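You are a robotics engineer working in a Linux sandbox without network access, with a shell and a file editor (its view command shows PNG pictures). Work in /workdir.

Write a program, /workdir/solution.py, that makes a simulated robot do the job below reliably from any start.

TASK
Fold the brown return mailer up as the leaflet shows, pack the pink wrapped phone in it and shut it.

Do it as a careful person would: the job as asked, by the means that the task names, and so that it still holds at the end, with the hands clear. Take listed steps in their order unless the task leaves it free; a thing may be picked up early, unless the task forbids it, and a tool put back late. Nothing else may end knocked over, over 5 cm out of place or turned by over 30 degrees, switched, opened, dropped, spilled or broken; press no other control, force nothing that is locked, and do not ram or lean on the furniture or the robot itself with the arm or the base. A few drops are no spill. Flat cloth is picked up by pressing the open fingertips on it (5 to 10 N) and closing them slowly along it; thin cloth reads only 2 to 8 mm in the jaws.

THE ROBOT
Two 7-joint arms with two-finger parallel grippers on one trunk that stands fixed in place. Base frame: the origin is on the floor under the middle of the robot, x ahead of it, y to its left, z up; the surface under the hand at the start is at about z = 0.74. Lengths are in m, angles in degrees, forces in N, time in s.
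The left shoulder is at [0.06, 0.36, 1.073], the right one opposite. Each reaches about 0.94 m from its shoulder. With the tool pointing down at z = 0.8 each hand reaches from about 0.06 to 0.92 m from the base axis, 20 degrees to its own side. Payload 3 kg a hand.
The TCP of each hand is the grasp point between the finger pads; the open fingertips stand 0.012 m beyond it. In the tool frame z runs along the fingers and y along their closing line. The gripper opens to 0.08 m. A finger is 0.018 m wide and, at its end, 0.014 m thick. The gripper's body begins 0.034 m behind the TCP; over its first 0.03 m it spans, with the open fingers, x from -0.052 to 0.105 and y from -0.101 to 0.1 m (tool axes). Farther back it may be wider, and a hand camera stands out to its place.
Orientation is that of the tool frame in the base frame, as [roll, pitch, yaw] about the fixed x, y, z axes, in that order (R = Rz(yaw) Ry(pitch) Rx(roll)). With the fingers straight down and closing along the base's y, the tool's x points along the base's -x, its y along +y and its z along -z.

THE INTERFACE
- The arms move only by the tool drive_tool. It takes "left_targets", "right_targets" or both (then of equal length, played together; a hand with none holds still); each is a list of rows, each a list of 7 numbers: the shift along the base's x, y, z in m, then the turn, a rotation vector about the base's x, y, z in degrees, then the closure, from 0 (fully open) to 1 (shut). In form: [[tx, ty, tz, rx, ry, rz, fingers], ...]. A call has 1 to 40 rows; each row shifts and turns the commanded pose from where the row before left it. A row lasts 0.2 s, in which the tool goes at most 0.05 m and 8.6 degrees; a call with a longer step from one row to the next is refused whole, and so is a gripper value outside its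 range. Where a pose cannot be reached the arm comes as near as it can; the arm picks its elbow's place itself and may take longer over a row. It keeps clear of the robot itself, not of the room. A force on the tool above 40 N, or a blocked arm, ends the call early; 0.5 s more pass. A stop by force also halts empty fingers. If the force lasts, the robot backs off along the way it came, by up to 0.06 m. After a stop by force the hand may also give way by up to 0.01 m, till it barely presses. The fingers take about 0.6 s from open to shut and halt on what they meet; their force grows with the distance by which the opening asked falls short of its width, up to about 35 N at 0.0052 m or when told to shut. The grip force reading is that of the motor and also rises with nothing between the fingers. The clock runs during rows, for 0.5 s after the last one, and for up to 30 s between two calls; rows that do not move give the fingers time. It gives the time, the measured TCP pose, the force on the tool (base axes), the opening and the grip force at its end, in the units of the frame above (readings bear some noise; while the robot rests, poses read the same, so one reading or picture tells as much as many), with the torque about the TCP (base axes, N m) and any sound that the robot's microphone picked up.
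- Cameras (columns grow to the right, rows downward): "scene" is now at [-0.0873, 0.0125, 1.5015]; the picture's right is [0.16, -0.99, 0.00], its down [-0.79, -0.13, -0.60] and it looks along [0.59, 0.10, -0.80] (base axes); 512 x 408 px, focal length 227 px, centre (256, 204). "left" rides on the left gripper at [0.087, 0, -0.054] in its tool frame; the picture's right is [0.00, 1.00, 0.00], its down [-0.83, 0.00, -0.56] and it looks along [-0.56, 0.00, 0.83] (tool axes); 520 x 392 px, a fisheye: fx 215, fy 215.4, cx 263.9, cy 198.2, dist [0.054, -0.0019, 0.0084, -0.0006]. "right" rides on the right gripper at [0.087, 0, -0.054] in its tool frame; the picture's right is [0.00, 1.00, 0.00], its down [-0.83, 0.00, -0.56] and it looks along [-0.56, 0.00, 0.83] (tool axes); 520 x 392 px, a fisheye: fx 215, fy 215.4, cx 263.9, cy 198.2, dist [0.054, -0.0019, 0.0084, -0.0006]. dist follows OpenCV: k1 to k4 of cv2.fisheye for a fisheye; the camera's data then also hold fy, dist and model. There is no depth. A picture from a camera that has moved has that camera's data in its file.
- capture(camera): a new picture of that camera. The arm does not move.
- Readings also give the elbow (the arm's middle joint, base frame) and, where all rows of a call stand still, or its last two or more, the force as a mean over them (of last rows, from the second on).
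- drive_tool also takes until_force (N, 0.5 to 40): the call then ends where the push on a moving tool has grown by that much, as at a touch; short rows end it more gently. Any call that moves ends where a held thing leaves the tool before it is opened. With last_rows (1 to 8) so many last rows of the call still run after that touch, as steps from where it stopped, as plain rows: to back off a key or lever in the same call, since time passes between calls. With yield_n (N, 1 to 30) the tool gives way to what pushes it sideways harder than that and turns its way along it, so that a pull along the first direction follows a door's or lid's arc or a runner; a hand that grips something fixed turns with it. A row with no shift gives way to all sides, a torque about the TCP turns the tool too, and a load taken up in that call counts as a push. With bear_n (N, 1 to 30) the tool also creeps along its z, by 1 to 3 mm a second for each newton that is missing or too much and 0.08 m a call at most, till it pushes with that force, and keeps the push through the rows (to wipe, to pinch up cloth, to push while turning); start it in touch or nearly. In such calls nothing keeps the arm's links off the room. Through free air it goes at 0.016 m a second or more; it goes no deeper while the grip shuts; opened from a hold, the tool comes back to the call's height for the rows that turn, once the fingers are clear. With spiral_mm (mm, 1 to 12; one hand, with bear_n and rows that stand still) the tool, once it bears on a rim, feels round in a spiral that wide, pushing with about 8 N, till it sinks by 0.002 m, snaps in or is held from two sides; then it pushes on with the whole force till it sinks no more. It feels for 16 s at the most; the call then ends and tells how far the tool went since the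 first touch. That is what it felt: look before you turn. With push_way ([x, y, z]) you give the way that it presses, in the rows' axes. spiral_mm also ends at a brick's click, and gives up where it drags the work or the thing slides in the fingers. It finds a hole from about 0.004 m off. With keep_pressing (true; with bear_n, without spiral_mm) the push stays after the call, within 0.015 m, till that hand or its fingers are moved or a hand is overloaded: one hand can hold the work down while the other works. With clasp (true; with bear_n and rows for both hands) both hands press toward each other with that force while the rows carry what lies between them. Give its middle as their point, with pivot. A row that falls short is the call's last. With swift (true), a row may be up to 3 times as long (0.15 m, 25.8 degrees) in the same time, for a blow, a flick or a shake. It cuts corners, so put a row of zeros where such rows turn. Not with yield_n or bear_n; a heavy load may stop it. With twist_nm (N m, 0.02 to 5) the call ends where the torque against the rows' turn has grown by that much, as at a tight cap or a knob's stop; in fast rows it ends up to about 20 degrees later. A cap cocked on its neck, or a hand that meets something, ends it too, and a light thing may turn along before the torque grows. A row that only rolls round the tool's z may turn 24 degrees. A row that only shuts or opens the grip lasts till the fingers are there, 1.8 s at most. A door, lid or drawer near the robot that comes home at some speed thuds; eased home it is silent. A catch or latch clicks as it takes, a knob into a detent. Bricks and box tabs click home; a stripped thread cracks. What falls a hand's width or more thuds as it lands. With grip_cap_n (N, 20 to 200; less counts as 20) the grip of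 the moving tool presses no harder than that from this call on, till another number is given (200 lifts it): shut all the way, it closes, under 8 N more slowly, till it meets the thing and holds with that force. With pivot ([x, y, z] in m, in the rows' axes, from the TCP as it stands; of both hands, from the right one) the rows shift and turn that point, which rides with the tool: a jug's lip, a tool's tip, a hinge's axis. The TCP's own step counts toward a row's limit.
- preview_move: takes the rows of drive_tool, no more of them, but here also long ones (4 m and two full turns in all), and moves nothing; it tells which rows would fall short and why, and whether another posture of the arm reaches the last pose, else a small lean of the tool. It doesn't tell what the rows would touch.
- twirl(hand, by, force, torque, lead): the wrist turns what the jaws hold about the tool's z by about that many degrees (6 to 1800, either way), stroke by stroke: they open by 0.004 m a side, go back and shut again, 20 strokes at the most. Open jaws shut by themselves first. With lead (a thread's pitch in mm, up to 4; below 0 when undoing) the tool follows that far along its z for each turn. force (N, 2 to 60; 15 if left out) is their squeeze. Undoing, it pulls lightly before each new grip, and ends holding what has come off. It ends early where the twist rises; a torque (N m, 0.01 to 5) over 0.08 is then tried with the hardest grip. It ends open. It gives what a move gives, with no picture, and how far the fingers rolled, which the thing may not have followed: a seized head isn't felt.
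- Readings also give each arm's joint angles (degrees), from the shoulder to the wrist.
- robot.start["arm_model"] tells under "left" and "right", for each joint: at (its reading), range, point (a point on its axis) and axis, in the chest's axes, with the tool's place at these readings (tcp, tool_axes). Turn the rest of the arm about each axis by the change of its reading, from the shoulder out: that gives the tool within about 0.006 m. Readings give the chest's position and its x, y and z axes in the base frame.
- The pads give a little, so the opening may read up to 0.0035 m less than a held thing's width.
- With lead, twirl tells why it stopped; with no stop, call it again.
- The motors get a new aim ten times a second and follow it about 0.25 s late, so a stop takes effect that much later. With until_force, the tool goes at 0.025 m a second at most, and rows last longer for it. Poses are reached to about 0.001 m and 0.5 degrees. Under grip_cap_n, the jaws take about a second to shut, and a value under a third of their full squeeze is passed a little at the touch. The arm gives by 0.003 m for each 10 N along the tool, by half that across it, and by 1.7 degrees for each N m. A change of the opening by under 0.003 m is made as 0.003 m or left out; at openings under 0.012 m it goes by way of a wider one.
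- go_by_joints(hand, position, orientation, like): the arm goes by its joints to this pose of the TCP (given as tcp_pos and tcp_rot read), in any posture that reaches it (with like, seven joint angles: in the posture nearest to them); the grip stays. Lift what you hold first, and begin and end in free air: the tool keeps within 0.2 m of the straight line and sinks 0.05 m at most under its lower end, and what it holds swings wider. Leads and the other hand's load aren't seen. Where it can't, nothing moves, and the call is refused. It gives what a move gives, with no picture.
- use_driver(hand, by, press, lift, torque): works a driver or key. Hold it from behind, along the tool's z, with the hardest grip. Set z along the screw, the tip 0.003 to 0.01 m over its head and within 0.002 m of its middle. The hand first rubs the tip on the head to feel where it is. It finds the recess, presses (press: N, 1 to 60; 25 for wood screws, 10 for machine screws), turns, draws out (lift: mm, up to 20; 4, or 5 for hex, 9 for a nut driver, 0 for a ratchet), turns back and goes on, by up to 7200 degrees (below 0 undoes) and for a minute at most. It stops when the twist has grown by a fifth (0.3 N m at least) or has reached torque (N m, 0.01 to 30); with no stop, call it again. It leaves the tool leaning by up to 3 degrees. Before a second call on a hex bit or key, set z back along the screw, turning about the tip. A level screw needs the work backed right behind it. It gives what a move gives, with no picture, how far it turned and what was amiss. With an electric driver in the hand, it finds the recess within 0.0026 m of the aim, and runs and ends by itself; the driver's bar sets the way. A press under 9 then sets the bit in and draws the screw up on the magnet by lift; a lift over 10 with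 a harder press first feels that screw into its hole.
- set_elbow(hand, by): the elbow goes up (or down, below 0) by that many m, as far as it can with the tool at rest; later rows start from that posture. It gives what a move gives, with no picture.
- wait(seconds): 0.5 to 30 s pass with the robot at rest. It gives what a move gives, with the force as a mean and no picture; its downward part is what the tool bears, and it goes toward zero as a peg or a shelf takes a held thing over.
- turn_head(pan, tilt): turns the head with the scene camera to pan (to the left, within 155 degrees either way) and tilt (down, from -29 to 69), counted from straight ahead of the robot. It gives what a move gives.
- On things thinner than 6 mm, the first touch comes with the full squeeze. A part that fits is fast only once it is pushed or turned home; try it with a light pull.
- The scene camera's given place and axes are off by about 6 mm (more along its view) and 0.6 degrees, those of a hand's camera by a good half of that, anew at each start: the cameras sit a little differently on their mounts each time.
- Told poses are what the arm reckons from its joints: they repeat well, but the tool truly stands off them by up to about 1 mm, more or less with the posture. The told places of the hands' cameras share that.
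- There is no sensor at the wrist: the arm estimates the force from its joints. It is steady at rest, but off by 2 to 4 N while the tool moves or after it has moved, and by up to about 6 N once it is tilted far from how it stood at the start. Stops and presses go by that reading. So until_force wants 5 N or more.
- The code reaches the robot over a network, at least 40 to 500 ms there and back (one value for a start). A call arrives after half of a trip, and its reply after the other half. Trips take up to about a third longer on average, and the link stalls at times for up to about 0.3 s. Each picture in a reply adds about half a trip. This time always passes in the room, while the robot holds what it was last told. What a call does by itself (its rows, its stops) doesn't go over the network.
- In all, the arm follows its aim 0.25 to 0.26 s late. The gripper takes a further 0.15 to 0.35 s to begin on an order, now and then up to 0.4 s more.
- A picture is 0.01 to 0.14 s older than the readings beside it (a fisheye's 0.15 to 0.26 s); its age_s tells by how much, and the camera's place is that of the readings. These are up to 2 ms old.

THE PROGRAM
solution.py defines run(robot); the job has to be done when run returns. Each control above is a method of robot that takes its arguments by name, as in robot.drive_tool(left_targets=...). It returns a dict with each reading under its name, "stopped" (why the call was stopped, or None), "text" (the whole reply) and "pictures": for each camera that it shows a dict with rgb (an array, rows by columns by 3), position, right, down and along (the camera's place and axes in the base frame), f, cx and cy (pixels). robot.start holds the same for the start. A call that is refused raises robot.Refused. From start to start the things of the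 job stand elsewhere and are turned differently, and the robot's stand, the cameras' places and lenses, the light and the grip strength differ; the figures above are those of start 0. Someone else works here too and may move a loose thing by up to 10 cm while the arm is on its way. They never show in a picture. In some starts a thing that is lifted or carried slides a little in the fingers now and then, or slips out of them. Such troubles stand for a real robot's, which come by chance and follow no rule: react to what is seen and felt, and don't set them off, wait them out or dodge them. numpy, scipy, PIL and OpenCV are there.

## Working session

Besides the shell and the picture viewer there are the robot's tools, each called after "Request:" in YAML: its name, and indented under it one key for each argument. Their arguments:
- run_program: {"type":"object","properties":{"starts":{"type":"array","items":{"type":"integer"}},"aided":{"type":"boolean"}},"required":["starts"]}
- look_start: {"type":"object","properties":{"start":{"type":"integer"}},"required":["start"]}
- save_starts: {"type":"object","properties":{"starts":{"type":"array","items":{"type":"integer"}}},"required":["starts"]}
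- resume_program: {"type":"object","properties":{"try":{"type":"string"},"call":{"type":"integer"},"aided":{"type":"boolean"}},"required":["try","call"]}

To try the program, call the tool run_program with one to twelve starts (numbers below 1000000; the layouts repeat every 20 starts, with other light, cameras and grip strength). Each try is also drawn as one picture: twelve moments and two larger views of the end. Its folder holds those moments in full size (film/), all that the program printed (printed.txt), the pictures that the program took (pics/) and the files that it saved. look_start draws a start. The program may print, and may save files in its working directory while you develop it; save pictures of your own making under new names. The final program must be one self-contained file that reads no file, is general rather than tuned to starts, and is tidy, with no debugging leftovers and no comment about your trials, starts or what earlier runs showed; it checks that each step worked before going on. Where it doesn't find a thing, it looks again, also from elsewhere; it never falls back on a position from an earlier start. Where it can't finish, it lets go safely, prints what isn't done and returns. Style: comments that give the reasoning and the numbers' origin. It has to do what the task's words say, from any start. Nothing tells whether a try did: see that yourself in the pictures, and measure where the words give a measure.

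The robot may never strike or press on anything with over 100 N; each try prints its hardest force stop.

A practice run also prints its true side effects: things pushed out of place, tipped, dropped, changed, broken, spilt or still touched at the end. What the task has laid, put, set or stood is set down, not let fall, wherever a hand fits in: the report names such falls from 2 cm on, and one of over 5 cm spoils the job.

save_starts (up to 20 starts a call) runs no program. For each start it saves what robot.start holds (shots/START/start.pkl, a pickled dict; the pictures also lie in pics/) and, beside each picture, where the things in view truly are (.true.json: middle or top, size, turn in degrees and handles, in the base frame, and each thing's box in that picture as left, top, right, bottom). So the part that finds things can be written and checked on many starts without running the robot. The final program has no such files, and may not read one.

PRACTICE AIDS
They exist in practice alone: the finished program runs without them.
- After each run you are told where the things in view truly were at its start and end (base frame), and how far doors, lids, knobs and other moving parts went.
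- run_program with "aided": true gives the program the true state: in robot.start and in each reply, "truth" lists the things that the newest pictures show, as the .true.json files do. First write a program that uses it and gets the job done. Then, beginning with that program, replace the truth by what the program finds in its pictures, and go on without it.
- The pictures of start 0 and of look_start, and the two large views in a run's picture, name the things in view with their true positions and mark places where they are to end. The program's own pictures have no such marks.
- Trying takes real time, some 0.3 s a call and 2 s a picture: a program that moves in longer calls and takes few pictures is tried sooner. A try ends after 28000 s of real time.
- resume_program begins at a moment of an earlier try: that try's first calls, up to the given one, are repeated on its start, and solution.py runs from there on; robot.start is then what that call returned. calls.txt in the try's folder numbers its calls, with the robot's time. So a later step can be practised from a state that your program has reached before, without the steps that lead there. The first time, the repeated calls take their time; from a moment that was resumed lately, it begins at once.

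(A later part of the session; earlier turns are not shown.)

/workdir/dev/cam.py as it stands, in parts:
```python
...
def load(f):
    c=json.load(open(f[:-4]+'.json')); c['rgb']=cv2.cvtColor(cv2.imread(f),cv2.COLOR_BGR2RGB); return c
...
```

```bash
cd /workdir; ls; ls dev; cat dev/lib2.py; cat dev/prim.py; cat dev/e29.py
```

```text
dev
pics
runs
shots
solution.py
start0
tmp
cam.py
dry.py
e1.py
e10.py
e11.py
e12.py
e13.py
e14.py
e15.py
e16.py
e17.py
e18.py
e19.py
e2.py
e20.py
e21.py
e22.py
e23.py
e24.py
e25.py
e26.py
e27.py
e28.py
e29.py
e3.py
e4.py
e5.py
e6.py
e7.py
e8.py
e9.py
fk.py
geo3.py
lib0.py
lib1.py
lib2.py
prim.py
import numpy as np, cv2, json, pickle
from scipy.spatial.transform import Rotation as Rot, Slerp
np.set_printoptions(precision=1,suppress=True,linewidth=200)
def rpy2R(r): return Rot.from_euler('xyz', r, degrees=True).as_matrix()
def unit(v):
    v=np.asarray(v,float); return v/np.linalg.norm(v)
def toolR(z, x):
    z=unit(z); x=np.asarray(x,float); x=unit(x-z*(x@z)); return np.column_stack([x,np.cross(z,x),z])
def Rz(a): return Rot.from_euler('z',a,degrees=True).as_matrix()
def Ry(a): return Rot.from_euler('y',a,degrees=True).as_matrix()
def Rx(a): return Rot.from_euler('x',a,degrees=True).as_matrix()
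def sind(a): return np.sin(np.radians(a))
def cosd(a): return np.cos(np.radians(a))
L,Rr='left','right'
SHORT={'left ':'L','right ':'R','front ':'f','back ':'b','outer wall':'out','inner wall':'inn','wall top':'top','lid wing':'wing','tuck flap':'tuck'}
def short(n):
    n=n.replace('brown return mailer ','')
    for k,v in SHORT.items(): n=n.replace(k,v)
    return n
# ---- clearance model (mm) ----
def hand_boxes(w):
    h=w/2
    B=[('body',(-32,32,-102,102,-100,-44)),('body',(-22,22,-102,102,-44,-34)),('bbox',(-52,-26,-17,17,-83,-42)),
       ('cam',(30,105,-18,18,-80,-44)),('l7',(-46,46,-46,46,-160,-100)),('l6',(-55,55,-55,55,-270,-160))]
    for s in (1,-1):
        y=sorted((s*h,s*(h+14))); B.append(('tip',(-9,9,y[0],y[1],-6,12.4)))
        y=sorted((s*(h+4),s*(h+26))); B.append(('fing',(-10.5,10.5,y[0],y[1],-34,-6)))
    return B
def box_pts(b,st=7):
    ax=[np.linspace(b[2*i],b[2*i+1],max(2,int((b[2*i+1]-b[2*i])/st)+2)) for i in range(3)]
    G=np.stack(np.meshgrid(*ax,indexing='ij'),-1); m=np.zeros(G.shape[:3],bool)
    m[[0,-1]]=True; m[:,[0,-1]]=True; m[:,:,[0,-1]]=True
    return G[m]
_HC={}
def hand_pts(w):
    k=round(w)
    if k not in _HC:
        P=[];N=[]
        for n,b in hand_boxes(k):
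            p=box_pts(b,4 if n in('tip','fing') else 9)
            if n in('l7','l6'):
                r=np.hypot(p[:,0],p[:,1]); p[:,:2]*=np.minimum(1,b[1]/np.maximum(r,1e-6))[:,None]
            P.append(p); N+=[n]*len(p)
        _HC[k]=(np.vstack(P),np.array(N))
    return _HC[k]
def hand_sdf(Q,w):
    best=np.full(len(Q),1e9); nm=np.zeros(len(Q),int); B=hand_boxes(w)
    for i,(n,b) in enumerate(B):
        lo=np.array(b[::2],float); hi=np.array(b[1::2],float)
        d=np.maximum(lo-Q,Q-hi)
        if n in('l7','l6'): d=np.column_stack([np.hypot(Q[:,0],Q[:,1])-b[1],d[:,2]])
        s=np.linalg.norm(np.maximum(d,0),axis=1)+np.minimum(d.max(1),0)
        nm[s<best]=i; best=np.minimum(best,s)
    return best,[B[i][0] for i in nm]
def hand_gap(a,b):
    P,N=hand_pts(a[2]); Q=(a[0]+P@a[1].T-b[0])@b[1]
    d,nm=hand_sdf(Q,b[2]); i=d.argmin(); return d[i],N[i],nm[i]
def table_gap(a):
    P,N=hand_pts(a[2]); z=a[0][2]+P@a[1][2]; m=~np.isin(N,('tip',)); i=np.where(m)[0][z[m].argmin()]; return z[i],N[i]
def card_panels(A):
    """name -> (origin, R, polygon in the panel's plane); panel v axis runs away from the hinge, z is its inner normal"""
    g=lambda k:A.get(k,0.0)
    out={'base':(np.array([0,0,1.5]),np.eye(3),[(-93.3,-51.5),(93.3,-51.5),(93.3,51.5),(-93.3,51.5)])}
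    def add(n,par,p,yaw,poly):
        o,R,_=out[par]; out[n]=(o+R@[p[0],p[1],0],R@Rz(yaw)@Rx(g(n)),poly)
    rect=lambda h,d:[(-h,0),(h,0),(h,d),(-h,d)]
    add('fwall','base',(0,-51.5),180,rect(90,44)); add('bwall','base',(0,51.5),0,rect(90,45))
    add('lid','bwall',(0,45),0,rect(82,100)); add('tuck','lid',(0,100),0,rect(76,39))
    for s,n in ((-1,'L'),(1,'R')):
        add(n+'out','base',(s*93.3,0),-90*s,rect(51,45.1)); add(n+'top',n+'out',(0,45.1),0,rect(50,6.8)); add(n+'inn',n+'top',(0,6.8),0,rect(48,41.3))
        ear=[(1.6,0),(42.6,0),(42.6,22),(28,46),(1.6,46)]
        add(n+'bear','bwall',(s*90,0),-90*s,[(-s*u,v) for u,v in ear])
        add(n+'fear','fwall',(-s*90,0),90*s,[(s*u,v) for u,v in ear])
        add(n+'wing','lid',(s*82,0),-90*s,[(-s*u,v) for u,v in [(4,0),(94,0),(94,34),(45,34),(20,22)]])
    return out
_PC={}
def card_pts(A):
    res={}
    for n,(o,R,poly) in card_panels(A).items():
        if n not in _PC:
            pl=np.array(poly,np.float32); lo,hi=pl.min(0),pl.max(0)
            G=np.stack(np.meshgrid(np.arange(lo[0],hi[0],5.),np.arange(lo[1],hi[1],5.)),-1).reshape(-1,2)
            G=G[[cv2.pointPolygonTest(pl,(float(x),float(y)),False)>=0 for x,y in G]]
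            E=np.vstack([np.linspace(pl[i],pl[(i+1)%len(pl)],int(np.linalg.norm(pl[i]-pl[(i+1)%len(pl)])/3)+2) for i in range(len(pl))])
            _PC[n]=np.column_stack([np.vstack([G,E]),np.zeros(len(G)+len(E))])
        res[n]=o+_PC[n]@R.T
    return res
def card_gaps(a,A,lim=6):
    out={}
    for n,P in card_pts(A).items():
        d,nm=hand_sdf((P-a[0])@a[1],a[2]); i=d.argmin()
        if d[i]-1.5<lim: out[n]=(round(d[i]-1.5,1),nm[i])
    return out
class Bot:
    """all in the box frame, mm"""
    def __init__(s, robot):
        s.r=robot; s.last=robot.start
        s.p={h:np.array(s.last[h+'_tcp_pos'])*1000 for h in (L,Rr)}
        s.R={h:rpy2R(s.last[h+'_tcp_rot']) for h in (L,Rr)}
        s.g={h:float(np.clip(1-s.last[h+'_gripper_width']/0.08,0,1)) for h in (L,Rr)}
        s.o=np.array([0,0,740.3]); s.B=np.eye(3); s.ang={}
    def truth(s): return {t['name']:t for t in s.last.get('truth',[])}
    def setbox(s,c=None,yaw=None):
        if c is None:
            t=s.truth()['brown return mailer']; c=np.array(t['centre'][:2])*1000
            T=s.truth(); yaw=t['yaw']
        s.o=np.array([c[0],c[1],740.3]); s.B=Rz(yaw); s.yaw=yaw
    def cur(s,h): return s.B.T@(s.p[h]-s.o), s.B.T@s.R[h]
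    def meas(s,h): return s.B.T@(np.array(s.last[h+'_tcp_pos'])*1000-s.o), s.B.T@rpy2R(s.last[h+'_tcp_rot'])
    def F(s,h): return s.B.T@np.array(s.last[h+'_ft_force'])
    def rowsto(s,h,wps,v,w):
        rows=[]; p0,R0,g0=s.p[h],s.R[h],s.g[h]
        for wp in wps:
            p=s.o+s.B@np.asarray(wp[0],float) if wp[0] is not None else p0
            R=s.B@wp[1] if len(wp)>1 and wp[1] is not None else R0
            g=wp[2] if len(wp)>2 and wp[2] is not None else g0
            d=p-p0; rv=Rot.from_matrix(R@R0.T).as_rotvec(degrees=True)
            vv=wp[3] if len(wp)>3 else v
            n=max(1,int(np.ceil(max(np.linalg.norm(d)/vv,np.linalg.norm(rv)/w)-1e-6)))
            rows+=[[*map(float,d/n/1000),*map(float,rv/n),float(g)] for _ in range(n)]
            p0,R0,g0=p,R,g
        return rows,(p0,R0,g0)
    def go(s,left=None,right=None,v=45,w=8,still=0,**kw):
        rows={}; st={h:[s.p[h].copy(),s.R[h].copy(),s.g[h]] for h in (L,Rr)}
        for h,wps in ((L,left),(Rr,right)):
            if wps is not None:
                rows[h],(s.p[h],s.R[h],s.g[h])=s.rowsto(h,wps,v,w)
        n=max(map(len,rows.values()))+still
        for h in rows: rows[h]+=[[0,0,0,0,0,0,s.g[h]]]*(n-len(rows[h]))
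        s.check(st,rows,n)
        for i in range(0,n,40):
            s.last=s.r.drive_tool(**{h+'_targets':rows[h][i:i+40] for h in rows},**kw)
            extra=[l for l in s.last['text'].split('\n') if l and not l.startswith(('t:','left_','right_','chest','head','left joints','right joints','stops so far'))]
            if extra: print('   !!',extra)
            if s.last['stopped'] or any('out of reach' in e for e in extra):
                print('STOPPED',s.last['stopped'])
                for h in rows: s.p[h]=np.array(s.last[h+'_tcp_pos'])*1000; s.R[h]=rpy2R(s.last[h+'_tcp_rot'])
                if not kw.get('until_force'): raise SystemExit
                break
        return s.last
    def check(s,st,rows,n):
        worst=(99,); tab=(99,)
        for i in range(n):
            for h in rows:
                r=rows[h][i]; st[h]=[st[h][0]+np.array(r[:3])*1000,Rot.from_rotvec(r[3:6],degrees=True).as_matrix()@st[h][1],r[6]]
            if i%2 and i!=n-1: continue
            H={h:(st[h][0]-s.o,st[h][1],80*(1-st[h][2])) for h in st}
            if np.linalg.norm(H[L][0]-H[Rr][0])<300: worst=min(worst,(*hand_gap(H[L],H[Rr]),i))
            for h in rows: tab=min(tab,(*table_gap(H[h]),h,i))
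        if worst[0]<8: print('   ## hands %.0f %s %s row %d'%worst)
        if tab[0]<-3: print('   ## table %.0f %s %s row %d'%tab)
    def sync(s,*hs):
        for h in hs: s.p[h]=np.array(s.last[h+'_tcp_pos'])*1000
    def mv(s,h,wps,**kw): return s.go(**{h:wps},**kw)
    def rep(s,tag='',hs=(L,Rr)):
        T=s.truth(); a={short(k):int(t['now']) for k,t in T.items() if 'now' in t and abs(t['now'])>0.6}
        m=T.get('brown return mailer')
        bx=(s.B.T@(np.array(m['centre'])*1000-s.o),round(m['yaw']-s.yaw,1),m['tilt']) if m else ''
        print(f"{tag} t={s.last['t']}",*[f"{h[0]}:{s.meas(h)[0]} F{s.F(h)} w{s.last[h+'_gripper_width']*1000:.0f}" for h in hs],a,*bx)
    def cap(s,c):
        r=s.r.capture(camera=c)
        if 'truth' in r: s.last=dict(s.last,truth=r['truth'])
        return r['pictures'][c]

def dn(x,y,z,R=None,g=None): return [([x,y,z+22],R,g,25),([x,y,z+7],None,None,8),([x,y,z],None,None,1.5)]
def at(P,R,loc): return np.asarray(P,float)-R@np.asarray(loc,float)
def angs(b): return {short(k):t['now'] for k,t in b.truth().items() if 'now' in t}
Z=np.array([0,0,1.])
def Rflap(u,t,cam):
    """closing line along u (outward), tilted by t so that the outer finger is higher; camera toward cam"""
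    u=np.asarray(u,float); return toolR(-Z*cosd(t)+u*sind(t),cam)
def G(w): return float(np.clip(1-w/80,0,1))
def onehand(H,u,cam,Lf,top=65,depth=3.5,gap=4,dth=6,push=0.6,slide=0.6):
    """H: point on the hinge line (z=0). returns approach pose and rows"""
    H=np.array([H[0],H[1],0.]); u=np.array([u[0],u[1],0.])
    def pose(A,B):
        d=A-B; t=np.degrees(np.arctan2(d[1],d[0])); w=np.hypot(*d)-14
        e=d/np.hypot(*d); m=A-e*w/2
        R=Rflap(u,t,cam); return (H+u*m[0]+Z*m[1]-R[:,2]*12.4,R,G(w))
    A0=Lf+gap; B0=A0-93.9; zB=3-depth; zA=zB-1.6
    W=[pose(np.array([A0,zA]),np.array([B0,zB]))]
    n=3
    for i in range(1,n+1): W.append(pose(np.array([A0-(gap+1.5)*i/n,zA]),np.array([B0+(gap+1.5)*i/n,zB])))
    B1=B0+gap+1.5
    for i,a in enumerate(np.arange(dth,top+0.1,dth)):
        k=min(i+1,6)
        W.append(pose(np.array([Lf*cosd(a)-1.5-push*k,zA+Lf*sind(a)+min(a,20)/20*(depth-1)]),np.array([B1+slide*k,zB])))
    # the jaws lag the arm by about a row
    W=[(p,R,W[min(i+1,len(W)-1)][2] if i else g) for i,(p,R,g) in enumerate(W)]
    return W
def pose_now(b):
    m=b.truth()['brown return mailer']; return b.B.T@(np.array(m['centre'])*1000-b.o),m['yaw']-b.yaw
def padpose(H,u,cam,U,z,t=-3,w=80):
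    """outer finger's toe at distance U outside the hinge point H, height z"""
    u=np.array([u[0],u[1],0.]); R=Rflap(u,t,cam); e=u*cosd(t)+Z*sind(t)
    return (np.array([H[0],H[1],0.])+u*U+Z*z-e*w/2-R[:,2]*12.4,R,G(w))
def strut(H,u,cam,Lf,pre,top,z0=0.4,dth=6,gap=5,dwell=2):
    W=[padpose(H,u,cam,Lf+gap,z0)]
    W+=[padpose(H,u,cam,Lf+gap-(gap+pre)*k/3,z0) for k in (1,2,3)]+[padpose(H,u,cam,Lf-pre,z0)]*dwell
    for a in np.arange(dth,top+.1,dth):
        r=Lf-pre*np.interp(a,[0,20,60],[1,1,0.3]); W.append(padpose(H,u,cam,r*cosd(a),z0+r*sind(a)))
    return W
def brief(b): return {k:round(v) for k,v in angs(b).items() if abs(v)>1.5}
def strutB(H,u,cam,Lf,pre,top,depth=2.5,dth=6,gap=5,dwell=2):
    """outer pad lifts the edge while the inner finger's heel rides on the parent panel"""
    def P(U,z): return padpose(H,u,cam,U,z,np.degrees(np.arcsin((z-3+depth)/94)))
    z0=-depth+0.6
    W=[P(Lf+gap,z0)]+[P(Lf+gap-(gap+pre)*k/3,z0) for k in (1,2,3)]+[P(Lf-pre,z0)]*dwell
    for a in np.arange(dth,top+.1,dth):
        r=Lf-pre*np.interp(a,[0,20,60],[1,1.1,0.4]); W.append(P(r*cosd(a),z0+(Lf-pre*np.interp(a,[0,20,60],[0,0,.4]))*sind(a)))
    return W
def holdpose(P,d,tilt=15,w=56,depth=9):
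    """two fingertips pressed on the card at P; the hand leans toward d (camera side)"""
    d=np.array([d[0],d[1],0.]); R=toolR(-Z*cosd(tilt)-d*sind(tilt),d)
    return (at([P[0],P[1],3-depth],R,[9,0,12.4]),R,G(w))
up=lambda w,h=90:(w[0]+[0,0,h],w[1],w[2])
def off(w,v): return (w[0]+np.asarray(v,float),w[1],w[2])
def side(H,u,U,z,t=0,w=56,cam=1):
    """fingers side by side along the hinge; their inner lower corner at U outside the hinge, height z; hand leans outward by t"""
    u=np.array([u[0],u[1],0.]); R=toolR(-Z*cosd(t)-u*sind(t),cam*u)
    return (np.array([H[0],H[1],0.])+u*U+Z*z-R@[-9*cam,0,12.4],R,G(w))
def prise(H,u,Lf,Fr,Fn,top,dth=6,w=56,cam=1,z0=-0.3,ch=0.7,gap=5,dwell=2):
    W=[side(H,u,Lf+gap,z0,-2,w,cam)]
    W+=[side(H,u,Lf+gap-(gap+ch*Fr)*k/3,z0,-2,w,cam) for k in (1,2,3)]; W+=W[-1:]*dwell
    for a in np.arange(dth,top+.1,dth):
        fn=Fn*np.interp(a,[0,11,60],[0,1,1.3]); fu=-Fr*cosd(a)-fn*sind(a); fz=-Fr*sind(a)+fn*cosd(a)
        W.append(side(H,u,Lf*cosd(a)+ch*fu,1+Lf*sind(a)+0.33*fz,-2,w,cam))
    return W
def ready(b):
    Y=np.array([0,1.,0])
    for h,s in ((L,1),(Rr,-1)):
        R=toolR(-Z*cosd(20)+s*Y*sind(20),s*Y); R=toolR(-Z*cosd(20)-s*Y*sind(-20)*-1,s*Y) if 0 else toolR(-Z*cosd(20)+s*Y*sind(20),s*Y)
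        b.last=b.r.go_by_joints(hand=h,position=[0.46,0.15*s,0.92],orientation=[float(x) for x in Rot.from_matrix(R).as_euler('xyz',degrees=True)],like=[10,10,20,140,-30,48,-38])
        q=b.last[h+'_joint angles']
        b.last=b.r.set_elbow(hand=h,by=-0.05); print(h,np.round(q),b.last[h+'_elbow'])
        b.p[h]=np.array(b.last[h+'_tcp_pos'])*1000; b.R[h]=R
def jt(b): print('   q',np.round(b.last['left_joint angles']),np.round(b.last['right_joint angles']))
def sweep(H,u,Lf,ths,ts,ss,w=56,cam=1):
    """finger sides fold a flap: its edge lies on their face s above the corner, then the corner rides on the flap"""
    W=[]
    for a,t,s in zip(ths,ts,ss):
        e=np.array([cosd(a),sind(a)]); o=np.array([1.5*sind(a),1.5-1.5*cosd(a)])
        C=o+Lf*e-s*np.array([sind(t),cosd(t)]) if a+t<90 else o+(Lf-s)*e
        W.append(side(H,u,C[0],C[1],t,w,cam))
    return W
def way(b,v): return [float(x) for x in b.B@np.asarray(v,float)]
def carry(b,c,yaw,N=6):
    """both hands, clasping, take the box frame's origin to c and turn it to yaw"""
    d=np.array([c[0],c[1],740.3])-b.o; da=(yaw-b.yaw+180)%360-180
    n=int(max(np.linalg.norm(d)/15,abs(da)/4,1))+1
    rows=[[0,0,0,0,0,0,b.g[L]]]*3+[[*map(float,d/n/1000),0,0,float(da/n),b.g[L]]]*n
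    pv=(b.o-np.array(b.last['right_tcp_pos'])*1000)/1000; pv[2]=0
    b.last=b.r.drive_tool(left_targets=rows,right_targets=rows,clasp=True,bear_n=N,pivot=[float(x) for x in pv])
    print(b.last['stopped'],[l for l in b.last['text'].split('\n') if not l.startswith(('t:','left_','right_','chest','head'))])
    b.sync(L,Rr)
    for h in (L,Rr): b.R[h]=Rz(da)@b.R[h]
    b.setbox(c,yaw)
def run(robot):
    b=Bot(robot); b.setbox(); ready(b)
    H,u,cam,Lf=[0,-51.4],np.array([0,1.,0]),[-1,0,0],286.4
    P=lambda U,z:padpose(H,u,cam,U,z,-3)
    Hp=holdpose([0,-71],[0,-1],tilt=15,w=64,depth=7.5)
    b.go(left=[up(P(Lf+6,0))],right=[up(Hp)]); b.cap('left'); b.setbox(); b.sync(L,Rr)
    b.go(left=dn(*P(Lf+6,-0.2)[0]),right=dn(*(Hp[0]+[0,0,6]))+[(Hp[0],None,None,3)]); b.rep('down'); jt(b)
    b.go(left=[P(Lf,-0.2)],v=2,still=3,bear_n=9,push_way=way(b,-u)); b.rep('pre')
    b.sync(L); p=b.cur(L)[0]
    arc=lambda A:[(p+u*Lf*(cosd(a)-1)+Z*Lf*sind(a),) for a in A]
    b.go(left=arc([1,3,6,9,12,15]),bear_n=9,push_way=way(b,-u*cosd(8)-Z*sind(8))); b.rep('15')
    b.go(left=arc([18,21,24,27,30]),bear_n=9,push_way=way(b,-u*cosd(22)-Z*sind(22))); b.rep('30')
    b.go(left=arc([33,36,39,42,45]),bear_n=9,push_way=way(b,-u*cosd(37)-Z*sind(37))); b.rep('45')
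    b.go(left=arc([48,51,54,57,60]),bear_n=9,push_way=way(b,-u*cosd(52)-Z*sind(52))); b.rep('60')
    b.go(left=[(q[0]+u*3,) for q in arc(range(57,20,-3))]); b.rep('back'); b.cap('scene'); b.rep()
```

```bash
cd /workdir; ls runs | tail -20; ls start0/pics; cat shots/17/pics/*scene.true.json | head -150; cat dev/cam.py
```

```text
025_start5
026_start5
027_start13
027_start16
028_start16
029_start16
030_start16
031_start16
032_start13
033_start17
034_start17
035_start17
036_start17
037_start17
038_start17
039_start17
040_start17
041_start13
042_start13
043_start17
000_left.json
000_left.png
000_right.json
000_right.png
000_scene.json
000_scene.png
{"time_s": 0.0, "things": [{"name": "brown return mailer", "centre": [0.426, 0.065, 0.741], "size": [0.186, 0.103, 0.003], "yaw": -17.0, "tilt": 0, "foot_top_z": [0.74, 0.743], "box": [216, 195, 252, 235]}, {"name": "pink wrapped phone", "centre": [0.539, -0.114, 0.751], "size": [0.126, 0.056, 0.022], "yaw": 156.0, "tilt": 0, "foot_top_z": [0.74, 0.762], "box": [265, 178, 284, 202]}, {"name": "brown return mailer inside", "top": [0.427, 0.068, 0.743], "size": [0.142, 0.076], "yaw": -17.0}, {"name": "red front shell", "centre": [0.564, -0.318, 0.751], "size": [0.05, 0.112, 0.012], "yaw": -90.0, "tilt": 0, "foot_top_z": [0.745, 0.756], "box": [310, 175, 326, 195]}, {"name": "white keypad", "centre": [0.424, -0.318, 0.756], "size": [0.035, 0.046, 0.005], "yaw": -90.0, "tilt": 0, "foot_top_z": [0.753, 0.758], "box": [320, 204, 330, 214]}, {"name": "brown return mailer right front ear", "centre": [0.512, -0.038, 0.741], "handles": [[0.53, -0.039, 0.741]], "moves": "turns", "axis": [-0.29, -0.96, 0.0], "pivot": [0.49, -0.033, 0.741], "now": -0.0, "shut_open": [90.0, 0.0], "box": [253, 192, 262, 201]}, {"name": "green keypad board",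 "centre": [0.564, -0.403, 0.754], "size": [0.045, 0.107, 0.002], "yaw": -90.0, "tilt": 0, "foot_top_z": [0.753, 0.755], "box": [329, 175, 344, 193]}, {"name": "small display", "centre": [0.424, -0.403, 0.755], "size": [0.036, 0.042, 0.004], "yaw": -90.0, "tilt": 0, "foot_top_z": [0.753, 0.756], "box": [339, 204, 350, 213]}, {"name": "large parts board", "centre": [0.507, -0.403, 0.746], "size": [0.257, 0.255, 0.013], "yaw": -90.0, "tilt": 0, "foot_top_z": [0.74, 0.753], "box": [306, 173, 377, 220]}, {"name": "brown return mailer front wall", "centre": [0.405, -0.006, 0.741], "moves": "turns", "axis": [-0.96, 0.29, 0.0], "pivot": [0.411, 0.015, 0.741], "now": 0.0, "shut_open": [90.0, 0.0], "box": [240, 200, 262, 237]}, {"name": "brown return mailer tuck flap", "centre": [0.49, 0.27, 0.741], "handles": [[0.493, 0.281, 0.741]], "moves": "turns", "axis": [0.96, -0.29, 0.0], "pivot": [0.484, 0.252, 0.741], "now": -0.0, "shut_open": [90.0, 0.0], "box": [178, 190, 199, 219]}, {"name": "brown return mailer right inner wall", "centre": [0.586, 0.016, 0.741], "handles": [[0.6, 0.011, 0.741]], "moves": "turns", "axis": [-0.29, -0.96, 0.0], "pivot": [0.565, 0.022, 0.741], "now": 0.0, "shut_open": [90.0, 0.0], "box": [235, 180, 256, 190]}, {"name": "brown return mailer right wall top", "centre": [0.562, 0.023, 0.741], "moves": "turns", "axis": [-0.29, -0.96, 0.0], "pivot": [0.559, 0.024, 0.741], "now": 0.0, "shut_open": [90.0, 0.0]}, {"name": "brown return mailer lid", "centre": [0.469, 0.205, 0.741], "moves": "turns", "axis": [0.96, -0.29, 0.0], "pivot": [0.455, 0.157, 0.741], "now": -0.0, "shut_open": [90.0, 0.0], "box": [184, 190, 220, 225]}, {"name": "brown return mailer right outer wall", "centre": [0.537, 0.03, 0.741], "moves": "turns", "axis": [-0.29, -0.96, 0.0], "pivot": [0.516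, 0.037, 0.741], "now": -0.0, "shut_open": [90.0, 0.0], "box": [230, 187, 255, 199]}, {"name": "brown return mailer left lid wing", "centre": [0.376, 0.235, 0.741], "handles": [[0.368, 0.249, 0.741]], "moves": "turns", "axis": [0.29, 0.96, 0.0], "pivot": [0.39, 0.227, 0.741], "now": 0.0, "shut_open": [90.0, 0.0], "box": [184, 220, 205, 230]}]}import numpy as np, cv2, json
def load(f):
    c=json.load(open(f[:-4]+'.json')); c['rgb']=cv2.cvtColor(cv2.imread(f),cv2.COLOR_BGR2RGB); return c
def project(c,P):
    P=np.asarray(P,float); d=P-np.asarray(c['position'])
    x=d@np.asarray(c['right']); y=d@np.asarray(c['down']); z=d@np.asarray(c['along'])
    if c.get('model')=='fisheye':
        r=np.hypot(x,y); th=np.arctan2(r,z); k=c['dist']; t2=th*th
        td=th*(1+t2*(k[0]+t2*(k[1]+t2*(k[2]+t2*k[3])))); s=td/np.maximum(r,1e-9)
        return np.stack([c['f']*x*s+c['cx'],c['fy']*y*s+c['cy']],-1)
    return np.stack([c['f']*x/z+c['cx'],c['f']*y/z+c['cy']],-1)
def ortho(c,o,yaw,xr,yr,res,z):
    a=np.radians(yaw); ex=np.array([np.cos(a),np.sin(a),0]); ey=np.array([-np.sin(a),np.cos(a),0])
    X,Y=np.meshgrid(np.arange(xr[0],xr[1],res),np.arange(yr[1],yr[0],-res))
    P=np.array([o[0],o[1],z])+X[...,None]*ex+Y[...,None]*ey
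    uv=project(c,P).astype(np.float32)
    return cv2.remap(c['rgb'],uv[...,0],uv[...,1],cv2.INTER_CUBIC)
```

View /workdir/start0/pics/000_left.png

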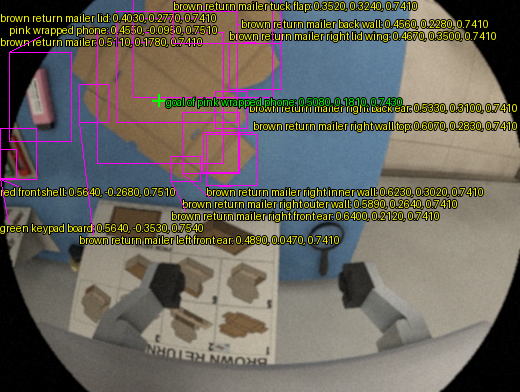

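```bash
cd /workdir; ls tmp pics; cat tmp/o.py; cat tmp/m.py; cat dev/fk.py; cat dev/dry.py; python -c "
import json
for t in json.load(open('shots/17/pics/'+[f for f in __import__('os').listdir('shots/17/pics') if 'right.true' in f][0]))['things']: print(t)
"
```

```text
pics:

tmp:
a.png
b.png
g.py
g2.py
geo.py
m.py
mont.png
mont.py
o.py
p.sh
import sys; sys.path.insert(0,'dev')
from cam import *
ims=[]
for s in map(int,sys.argv[1:]):
    c=load(f'shots/{s}/pics/000_scene.png')
    im=ortho(c,(0,0),-90,(-0.65,0.45),(0.05,0.95),0.0035,0.7403)[...,::-1].copy()
    for x in np.arange(0.2,0.9,0.1): cv2.line(im,(0,int((0.95-x)/0.0035)),(8,int((0.95-x)/0.0035)),(0,0,255),1)
    cv2.line(im,(int(.65/.0035),245),(int(.65/.0035),257),(0,0,255),1)
    cv2.putText(im,str(s),(12,14),0,0.5,(0,255,255),1); ims.append(im)
cv2.imwrite('tmp/a.png',np.vstack([np.hstack(ims[i:i+4]) for i in range(0,len(ims),4)]))
import sys, cv2, numpy as np
# usage: m.py out cols scale rot files...
out,cols,sc,rot=sys.argv[1],int(sys.argv[2]),float(sys.argv[3]),int(sys.argv[4])
ims=[]
for f in sys.argv[5:]:
    im=cv2.imread(f)
    if rot: im=cv2.rotate(im,cv2.ROTATE_180)
    im=cv2.resize(im,None,fx=sc,fy=sc,interpolation=cv2.INTER_CUBIC if sc>1 else cv2.INTER_AREA)
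    cv2.putText(im,f.split('/')[-1][:-4],(3,14),0,0.5,(0,255,255),1)
    ims.append(im)
H=max(i.shape[0] for i in ims); W=max(i.shape[1] for i in ims)
ims=[cv2.copyMakeBorder(i,0,H-i.shape[0],0,W-i.shape[1],0) for i in ims]
while len(ims)%cols: ims.append(np.zeros_like(ims[0]))
cv2.imwrite(out,np.vstack([np.hstack(ims[r:r+cols]) for r in range(0,len(ims),cols)]))
import pickle, numpy as np
from scipy.spatial.transform import Rotation as Rot
np.set_printoptions(precision=3,suppress=True,linewidth=200)
S=pickle.load(open('/workdir/shots/16/start.pkl','rb'))
AM=S['arm_model']; CH=np.array([0,0,1.073])
def fk(h,q):
    m=AM[h]; R=np.eye(3); t=np.zeros(3); P=[];A=[]
    for i in range(7):
        p=R@m['point'][i]+t; a=R@m['axis'][i]; P.append(p); A.append(a)
        D=Rot.from_rotvec(a*np.radians(q[i]-m['at'][i])).as_matrix(); R=D@R; t=D@(t-p)+p
    return np.array(P)+CH,np.array(A),R@m['tcp']+t+CH,R@np.array(m['tool_axes']).T
if __name__=='__main__':
    for h in AM: print(h,AM[h]['axis'],AM[h]['tcp'],AM[h]['tool_axes'])
    for h,q in (('left',[-6.6, 25.0, -0.6, 140.4, 43.6, 21.4, -137.5]),('right',[50.3, 60.6, 4.3, 69.6, -9.1, 54.5, 57.4])):
        P,A,t,R=fk(h,q); print(h); print(np.hstack([P,A])); print(t); print(R)
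def ik(h,p,R,q0,fix=None,it=60):
    q=np.array(q0,float)
    for _ in range(it):
        P,A,t,Rc=fk(h,q); e=np.r_[p-t,Rot.from_matrix(R@Rc.T).as_rotvec()*0.3]
        J=np.vstack([np.cross(A,t-P).T,A.T*0.3])
        if fix is not None: J[:,fix]=0
        dq=J.T@np.linalg.solve(J@J.T+1e-5*np.eye(6),e); q+=np.degrees(dq*min(1,0.3/max(1e-9,abs(dq).max())))
        if np.linalg.norm(e)<1e-5: break
    return q,np.linalg.norm(e)
# dry run of solution.py with a fake robot that just integrates the rows
import sys,pickle,json,numpy as np,importlib.util
from scipy.spatial.transform import Rotation as Rot
n=int(sys.argv[1]); st=pickle.load(open(f'/workdir/shots/{n}/start.pkl','rb'))
T={}
for c in ['scene','left','right']:
    for t in json.load(open(f'/workdir/shots/{n}/pics/000_{c}.true.json'))['things']: T[t['name']]=t
st['truth']=list(T.values())
class Fake:
    class Refused(Exception): pass
    dry=True
    def __init__(s): s.start=st; s.s=dict(st,text='')
    def drive_tool(s,**k):
        s.s=dict(s.s)
        for h in ('left','right'):
            rows=k.get(h+'_targets') or []
            assert len(rows)<=40
            for r in rows:
                lim=3 if k.get('swift') else 1
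                assert np.linalg.norm(r[:3])<=0.05*lim and np.linalg.norm(r[3:6])<=24*lim,r
                s.s[h+'_tcp_pos']=list(np.add(s.s[h+'_tcp_pos'],r[:3]))
                s.s[h+'_tcp_rot']=list((Rot.from_rotvec(r[3:6],degrees=True)*Rot.from_euler('xyz',s.s[h+'_tcp_rot'],degrees=True)).as_euler('xyz',degrees=True))
                s.s[h+'_gripper_width']=0.08*(1-r[6])
        s.s['t']=round(s.s['t']+0.5+0.2*max(len(k.get('left_targets') or []),len(k.get('right_targets') or [])),1)
        return s.s
    def capture(s,camera): return dict(s.s,pictures=st['pictures'])
    def wait(s,seconds): return s.s
sp=importlib.util.spec_from_file_location('s','/workdir/solution.py'); m=importlib.util.module_from_spec(sp); sp.loader.exec_module(m)
m.run(Fake())
{'name': 'brown return mailer', 'centre': [0.426, 0.065, 0.741], 'size': [0.186, 0.103, 0.003], 'yaw': -17.0, 'tilt': 0, 'foot_top_z': [0.74, 0.743], 'box': [369, 3, 504, 167]}
{'name': 'pink wrapped phone', 'centre': [0.539, -0.114, 0.751], 'size': [0.126, 0.056, 0.022], 'yaw': 156.0, 'tilt': 0, 'foot_top_z': [0.74, 0.762], 'box': [294, 112, 370, 201]}
{'name': 'brown return mailer inside', 'top': [0.427, 0.068, 0.743], 'size': [0.142, 0.076], 'yaw': -17.0}
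{'name': 'red front shell', 'centre': [0.564, -0.318, 0.751], 'size': [0.05, 0.112, 0.012], 'yaw': -90.0, 'tilt': 0, 'foot_top_z': [0.745, 0.756], 'box': [171, 137, 215, 206]}
{'name': 'white keypad', 'centre': [0.424, -0.318, 0.756], 'size': [0.035, 0.046, 0.005], 'yaw': -90.0, 'tilt': 0, 'foot_top_z': [0.753, 0.758], 'box': [159, 58, 198, 99]}
{'name': 'brown return mailer right front ear', 'centre': [0.512, -0.038, 0.741], 'handles': [[0.53, -0.039, 0.741]], 'moves': 'turns', 'axis': [-0.29, -0.96, 0.0], 'pivot': [0.49, -0.033, 0.741], 'now': -0.0, 'shut_open': [90.0, 0.0], 'box': [366, 124, 397, 162]}
{'name': 'green keypad board', 'centre': [0.564, -0.403, 0.754], 'size': [0.045, 0.107, 0.002], 'yaw': -90.0, 'tilt': 0, 'foot_top_z': [0.753, 0.755], 'box': [123, 143, 165, 204]}
{'name': 'small display', 'centre': [0.424, -0.403, 0.755], 'size': [0.036, 0.042, 0.004], 'yaw': -90.0, 'tilt': 0, 'foot_top_z': [0.753, 0.756], 'box': [103, 67, 142, 106]}
{'name': 'large parts board', 'centre': [0.507, -0.403, 0.746], 'size': [0.257, 0.255, 0.013], 'yaw': -90.0, 'tilt': 0, 'foot_top_z': [0.74, 0.753], 'box': [43, 37, 233, 209]}
{'name': 'brown return mailer front wall', 'centre': [0.405, -0.006, 0.741], 'moves': 'turns', 'axis': [-0.96, 0.29, 0.0], 'pivot': [0.411, 0.015, 0.741], 'now': 0.0, 'shut_open': [90.0, 0.0], 'box': [349, -9, 473, 147]}
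{'name': 'brown return mailer tuck flap', 'centre': [0.49, 0.27, 0.741], 'handles': [[0.493, 0.281, 0.741]], 'moves': 'turns', 'axis': [0.96, -0.29, 0.0], 'pivot': [0.484, 0.252, 0.741], 'now': -0.0, 'shut_open': [90.0, 0.0], 'box': [467, 95, 527, 183]}
{'name': 'brown return mailer right inner wall', 'centre': [0.586, 0.016, 0.741], 'handles': [[0.6, 0.011, 0.741]], 'moves': 'turns', 'axis': [-0.29, -0.96, 0.0], 'pivot': [0.565, 0.022, 0.741], 'now': 0.0, 'shut_open': [90.0, 0.0], 'box': [368, 166, 419, 202]}
{'name': 'brown return mailer right wall top', 'centre': [0.562, 0.023, 0.741], 'moves': 'turns', 'axis': [-0.29, -0.96, 0.0], 'pivot': [0.559, 0.024, 0.741], 'now': 0.0, 'shut_open': [90.0, 0.0], 'box': [380, 163, 421, 183]}
{'name': 'brown return mailer lid', 'centre': [0.469, 0.205, 0.741], 'moves': 'turns', 'axis': [0.96, -0.29, 0.0], 'pivot': [0.455, 0.157, 0.741], 'now': -0.0, 'shut_open': [90.0, 0.0], 'box': [436, 62, 526, 183]}
{'name': 'brown return mailer right outer wall', 'centre': [0.537, 0.03, 0.741], 'moves': 'turns', 'axis': [-0.29, -0.96, 0.0], 'pivot': [0.516, 0.037, 0.741], 'now': -0.0, 'shut_open': [90.0, 0.0], 'box': [379, 136, 437, 182]}
{'name': 'brown return mailer left lid wing', 'centre': [0.376, 0.235, 0.741], 'handles': [[0.368, 0.249, 0.741]], 'moves': 'turns', 'axis': [0.29, 0.96, 0.0], 'pivot': [0.39, 0.227, 0.741], 'now': 0.0, 'shut_open': [90.0, 0.0], 'box': [492, 70, 519, 110]}
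```

```bash
cd /workdir; ls runs/001*/ runs/001*/pics runs/002*/pics runs/003*/pics | head -80; cat dev/e1.py | head -60
```

```text
runs/002_start6/pics:
000_left.json
000_left.png
000_right.json
000_right.png
000_scene.json
000_scene.png
002_left.json
002_left.png
004_left.json
004_left.png
006_left.json
006_left.png
009_left.json
009_left.png
011_left.json
011_left.png
013_left.json
013_left.png
015_left.json
015_left.png
018_left.json
018_left.png
021_left.json
021_left.png
024_left.json
024_left.png
026_left.json
026_left.png
028_left.json
028_left.png
031_left.json
031_left.png
033_left.json
033_left.png

runs/003_start19/pics:
000_left.json
000_left.png
000_right.json
000_right.png
000_scene.json
000_scene.png
004_left.json
004_left.png
006_left.json
006_left.png
010_left.json
010_left.png
012_left.json
012_left.png
015_left.json
015_left.png
017_left.json
017_left.png
020_left.json
020_left.png
def run(robot):
    b=Bot(robot)
    T={t['name']:t for t in robot.start['truth']} if isinstance(robot.start.get('truth'),list) else robot.start.get('truth')
    print(type(robot.start.get('truth')), list(T)[:5])
    # leaflet of start 6
    for y in (0.36,0.26,0.16,0.06):
        for (x,z) in ((0.60,0.99),(0.58,0.90)):
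            along=unit([1,0,-0.45])
            R=Ry(-(np.degrees(np.arctan2(along[0],-along[2]))-34))@toolR([0,0,-1],[-1,0,0])
            cam=np.array([x+0.03,y,z+0.01])
            p=cam-R@np.array([0.087,0,-0.054])
            r=b.go('left',p,R)
            print(r['text'])
            print(r['pictures'].keys())
            c=robot.capture(camera='left')
    print(c['text'])
    b.go('left',[0.45,0.11,1.0],toolR([0,0,-1],[-1,0,0]))
    R=Ry(34)@toolR([0,0,-1],[-1,0,0])
    for cam in ([0.42,0.1,1.05],[0.42,0.1,0.95],[0.33,0.0,0.89],[0.44,0.22,0.89],[0.53,0.06,0.89],[0.33,0.15,0.89]):
        r=b.go('left',np.array(cam)-R@np.array([0.087,0,-0.054]),R)
        c=robot.capture(camera='left')
        print(c['text'])ls: cannot access 'runs/001*/': No such file or directory
ls: cannot access 'runs/001*/pics': No such file or directory
```

```bash
cd /workdir; python tmp/m.py tmp/a.png 2 1.7 1 runs/002_start6/pics/009_left.png runs/002_start6/pics/013_left.png runs/002_start6/pics/021_left.png runs/002_start6/pics/024_left.png
```

```text
(no output)
```

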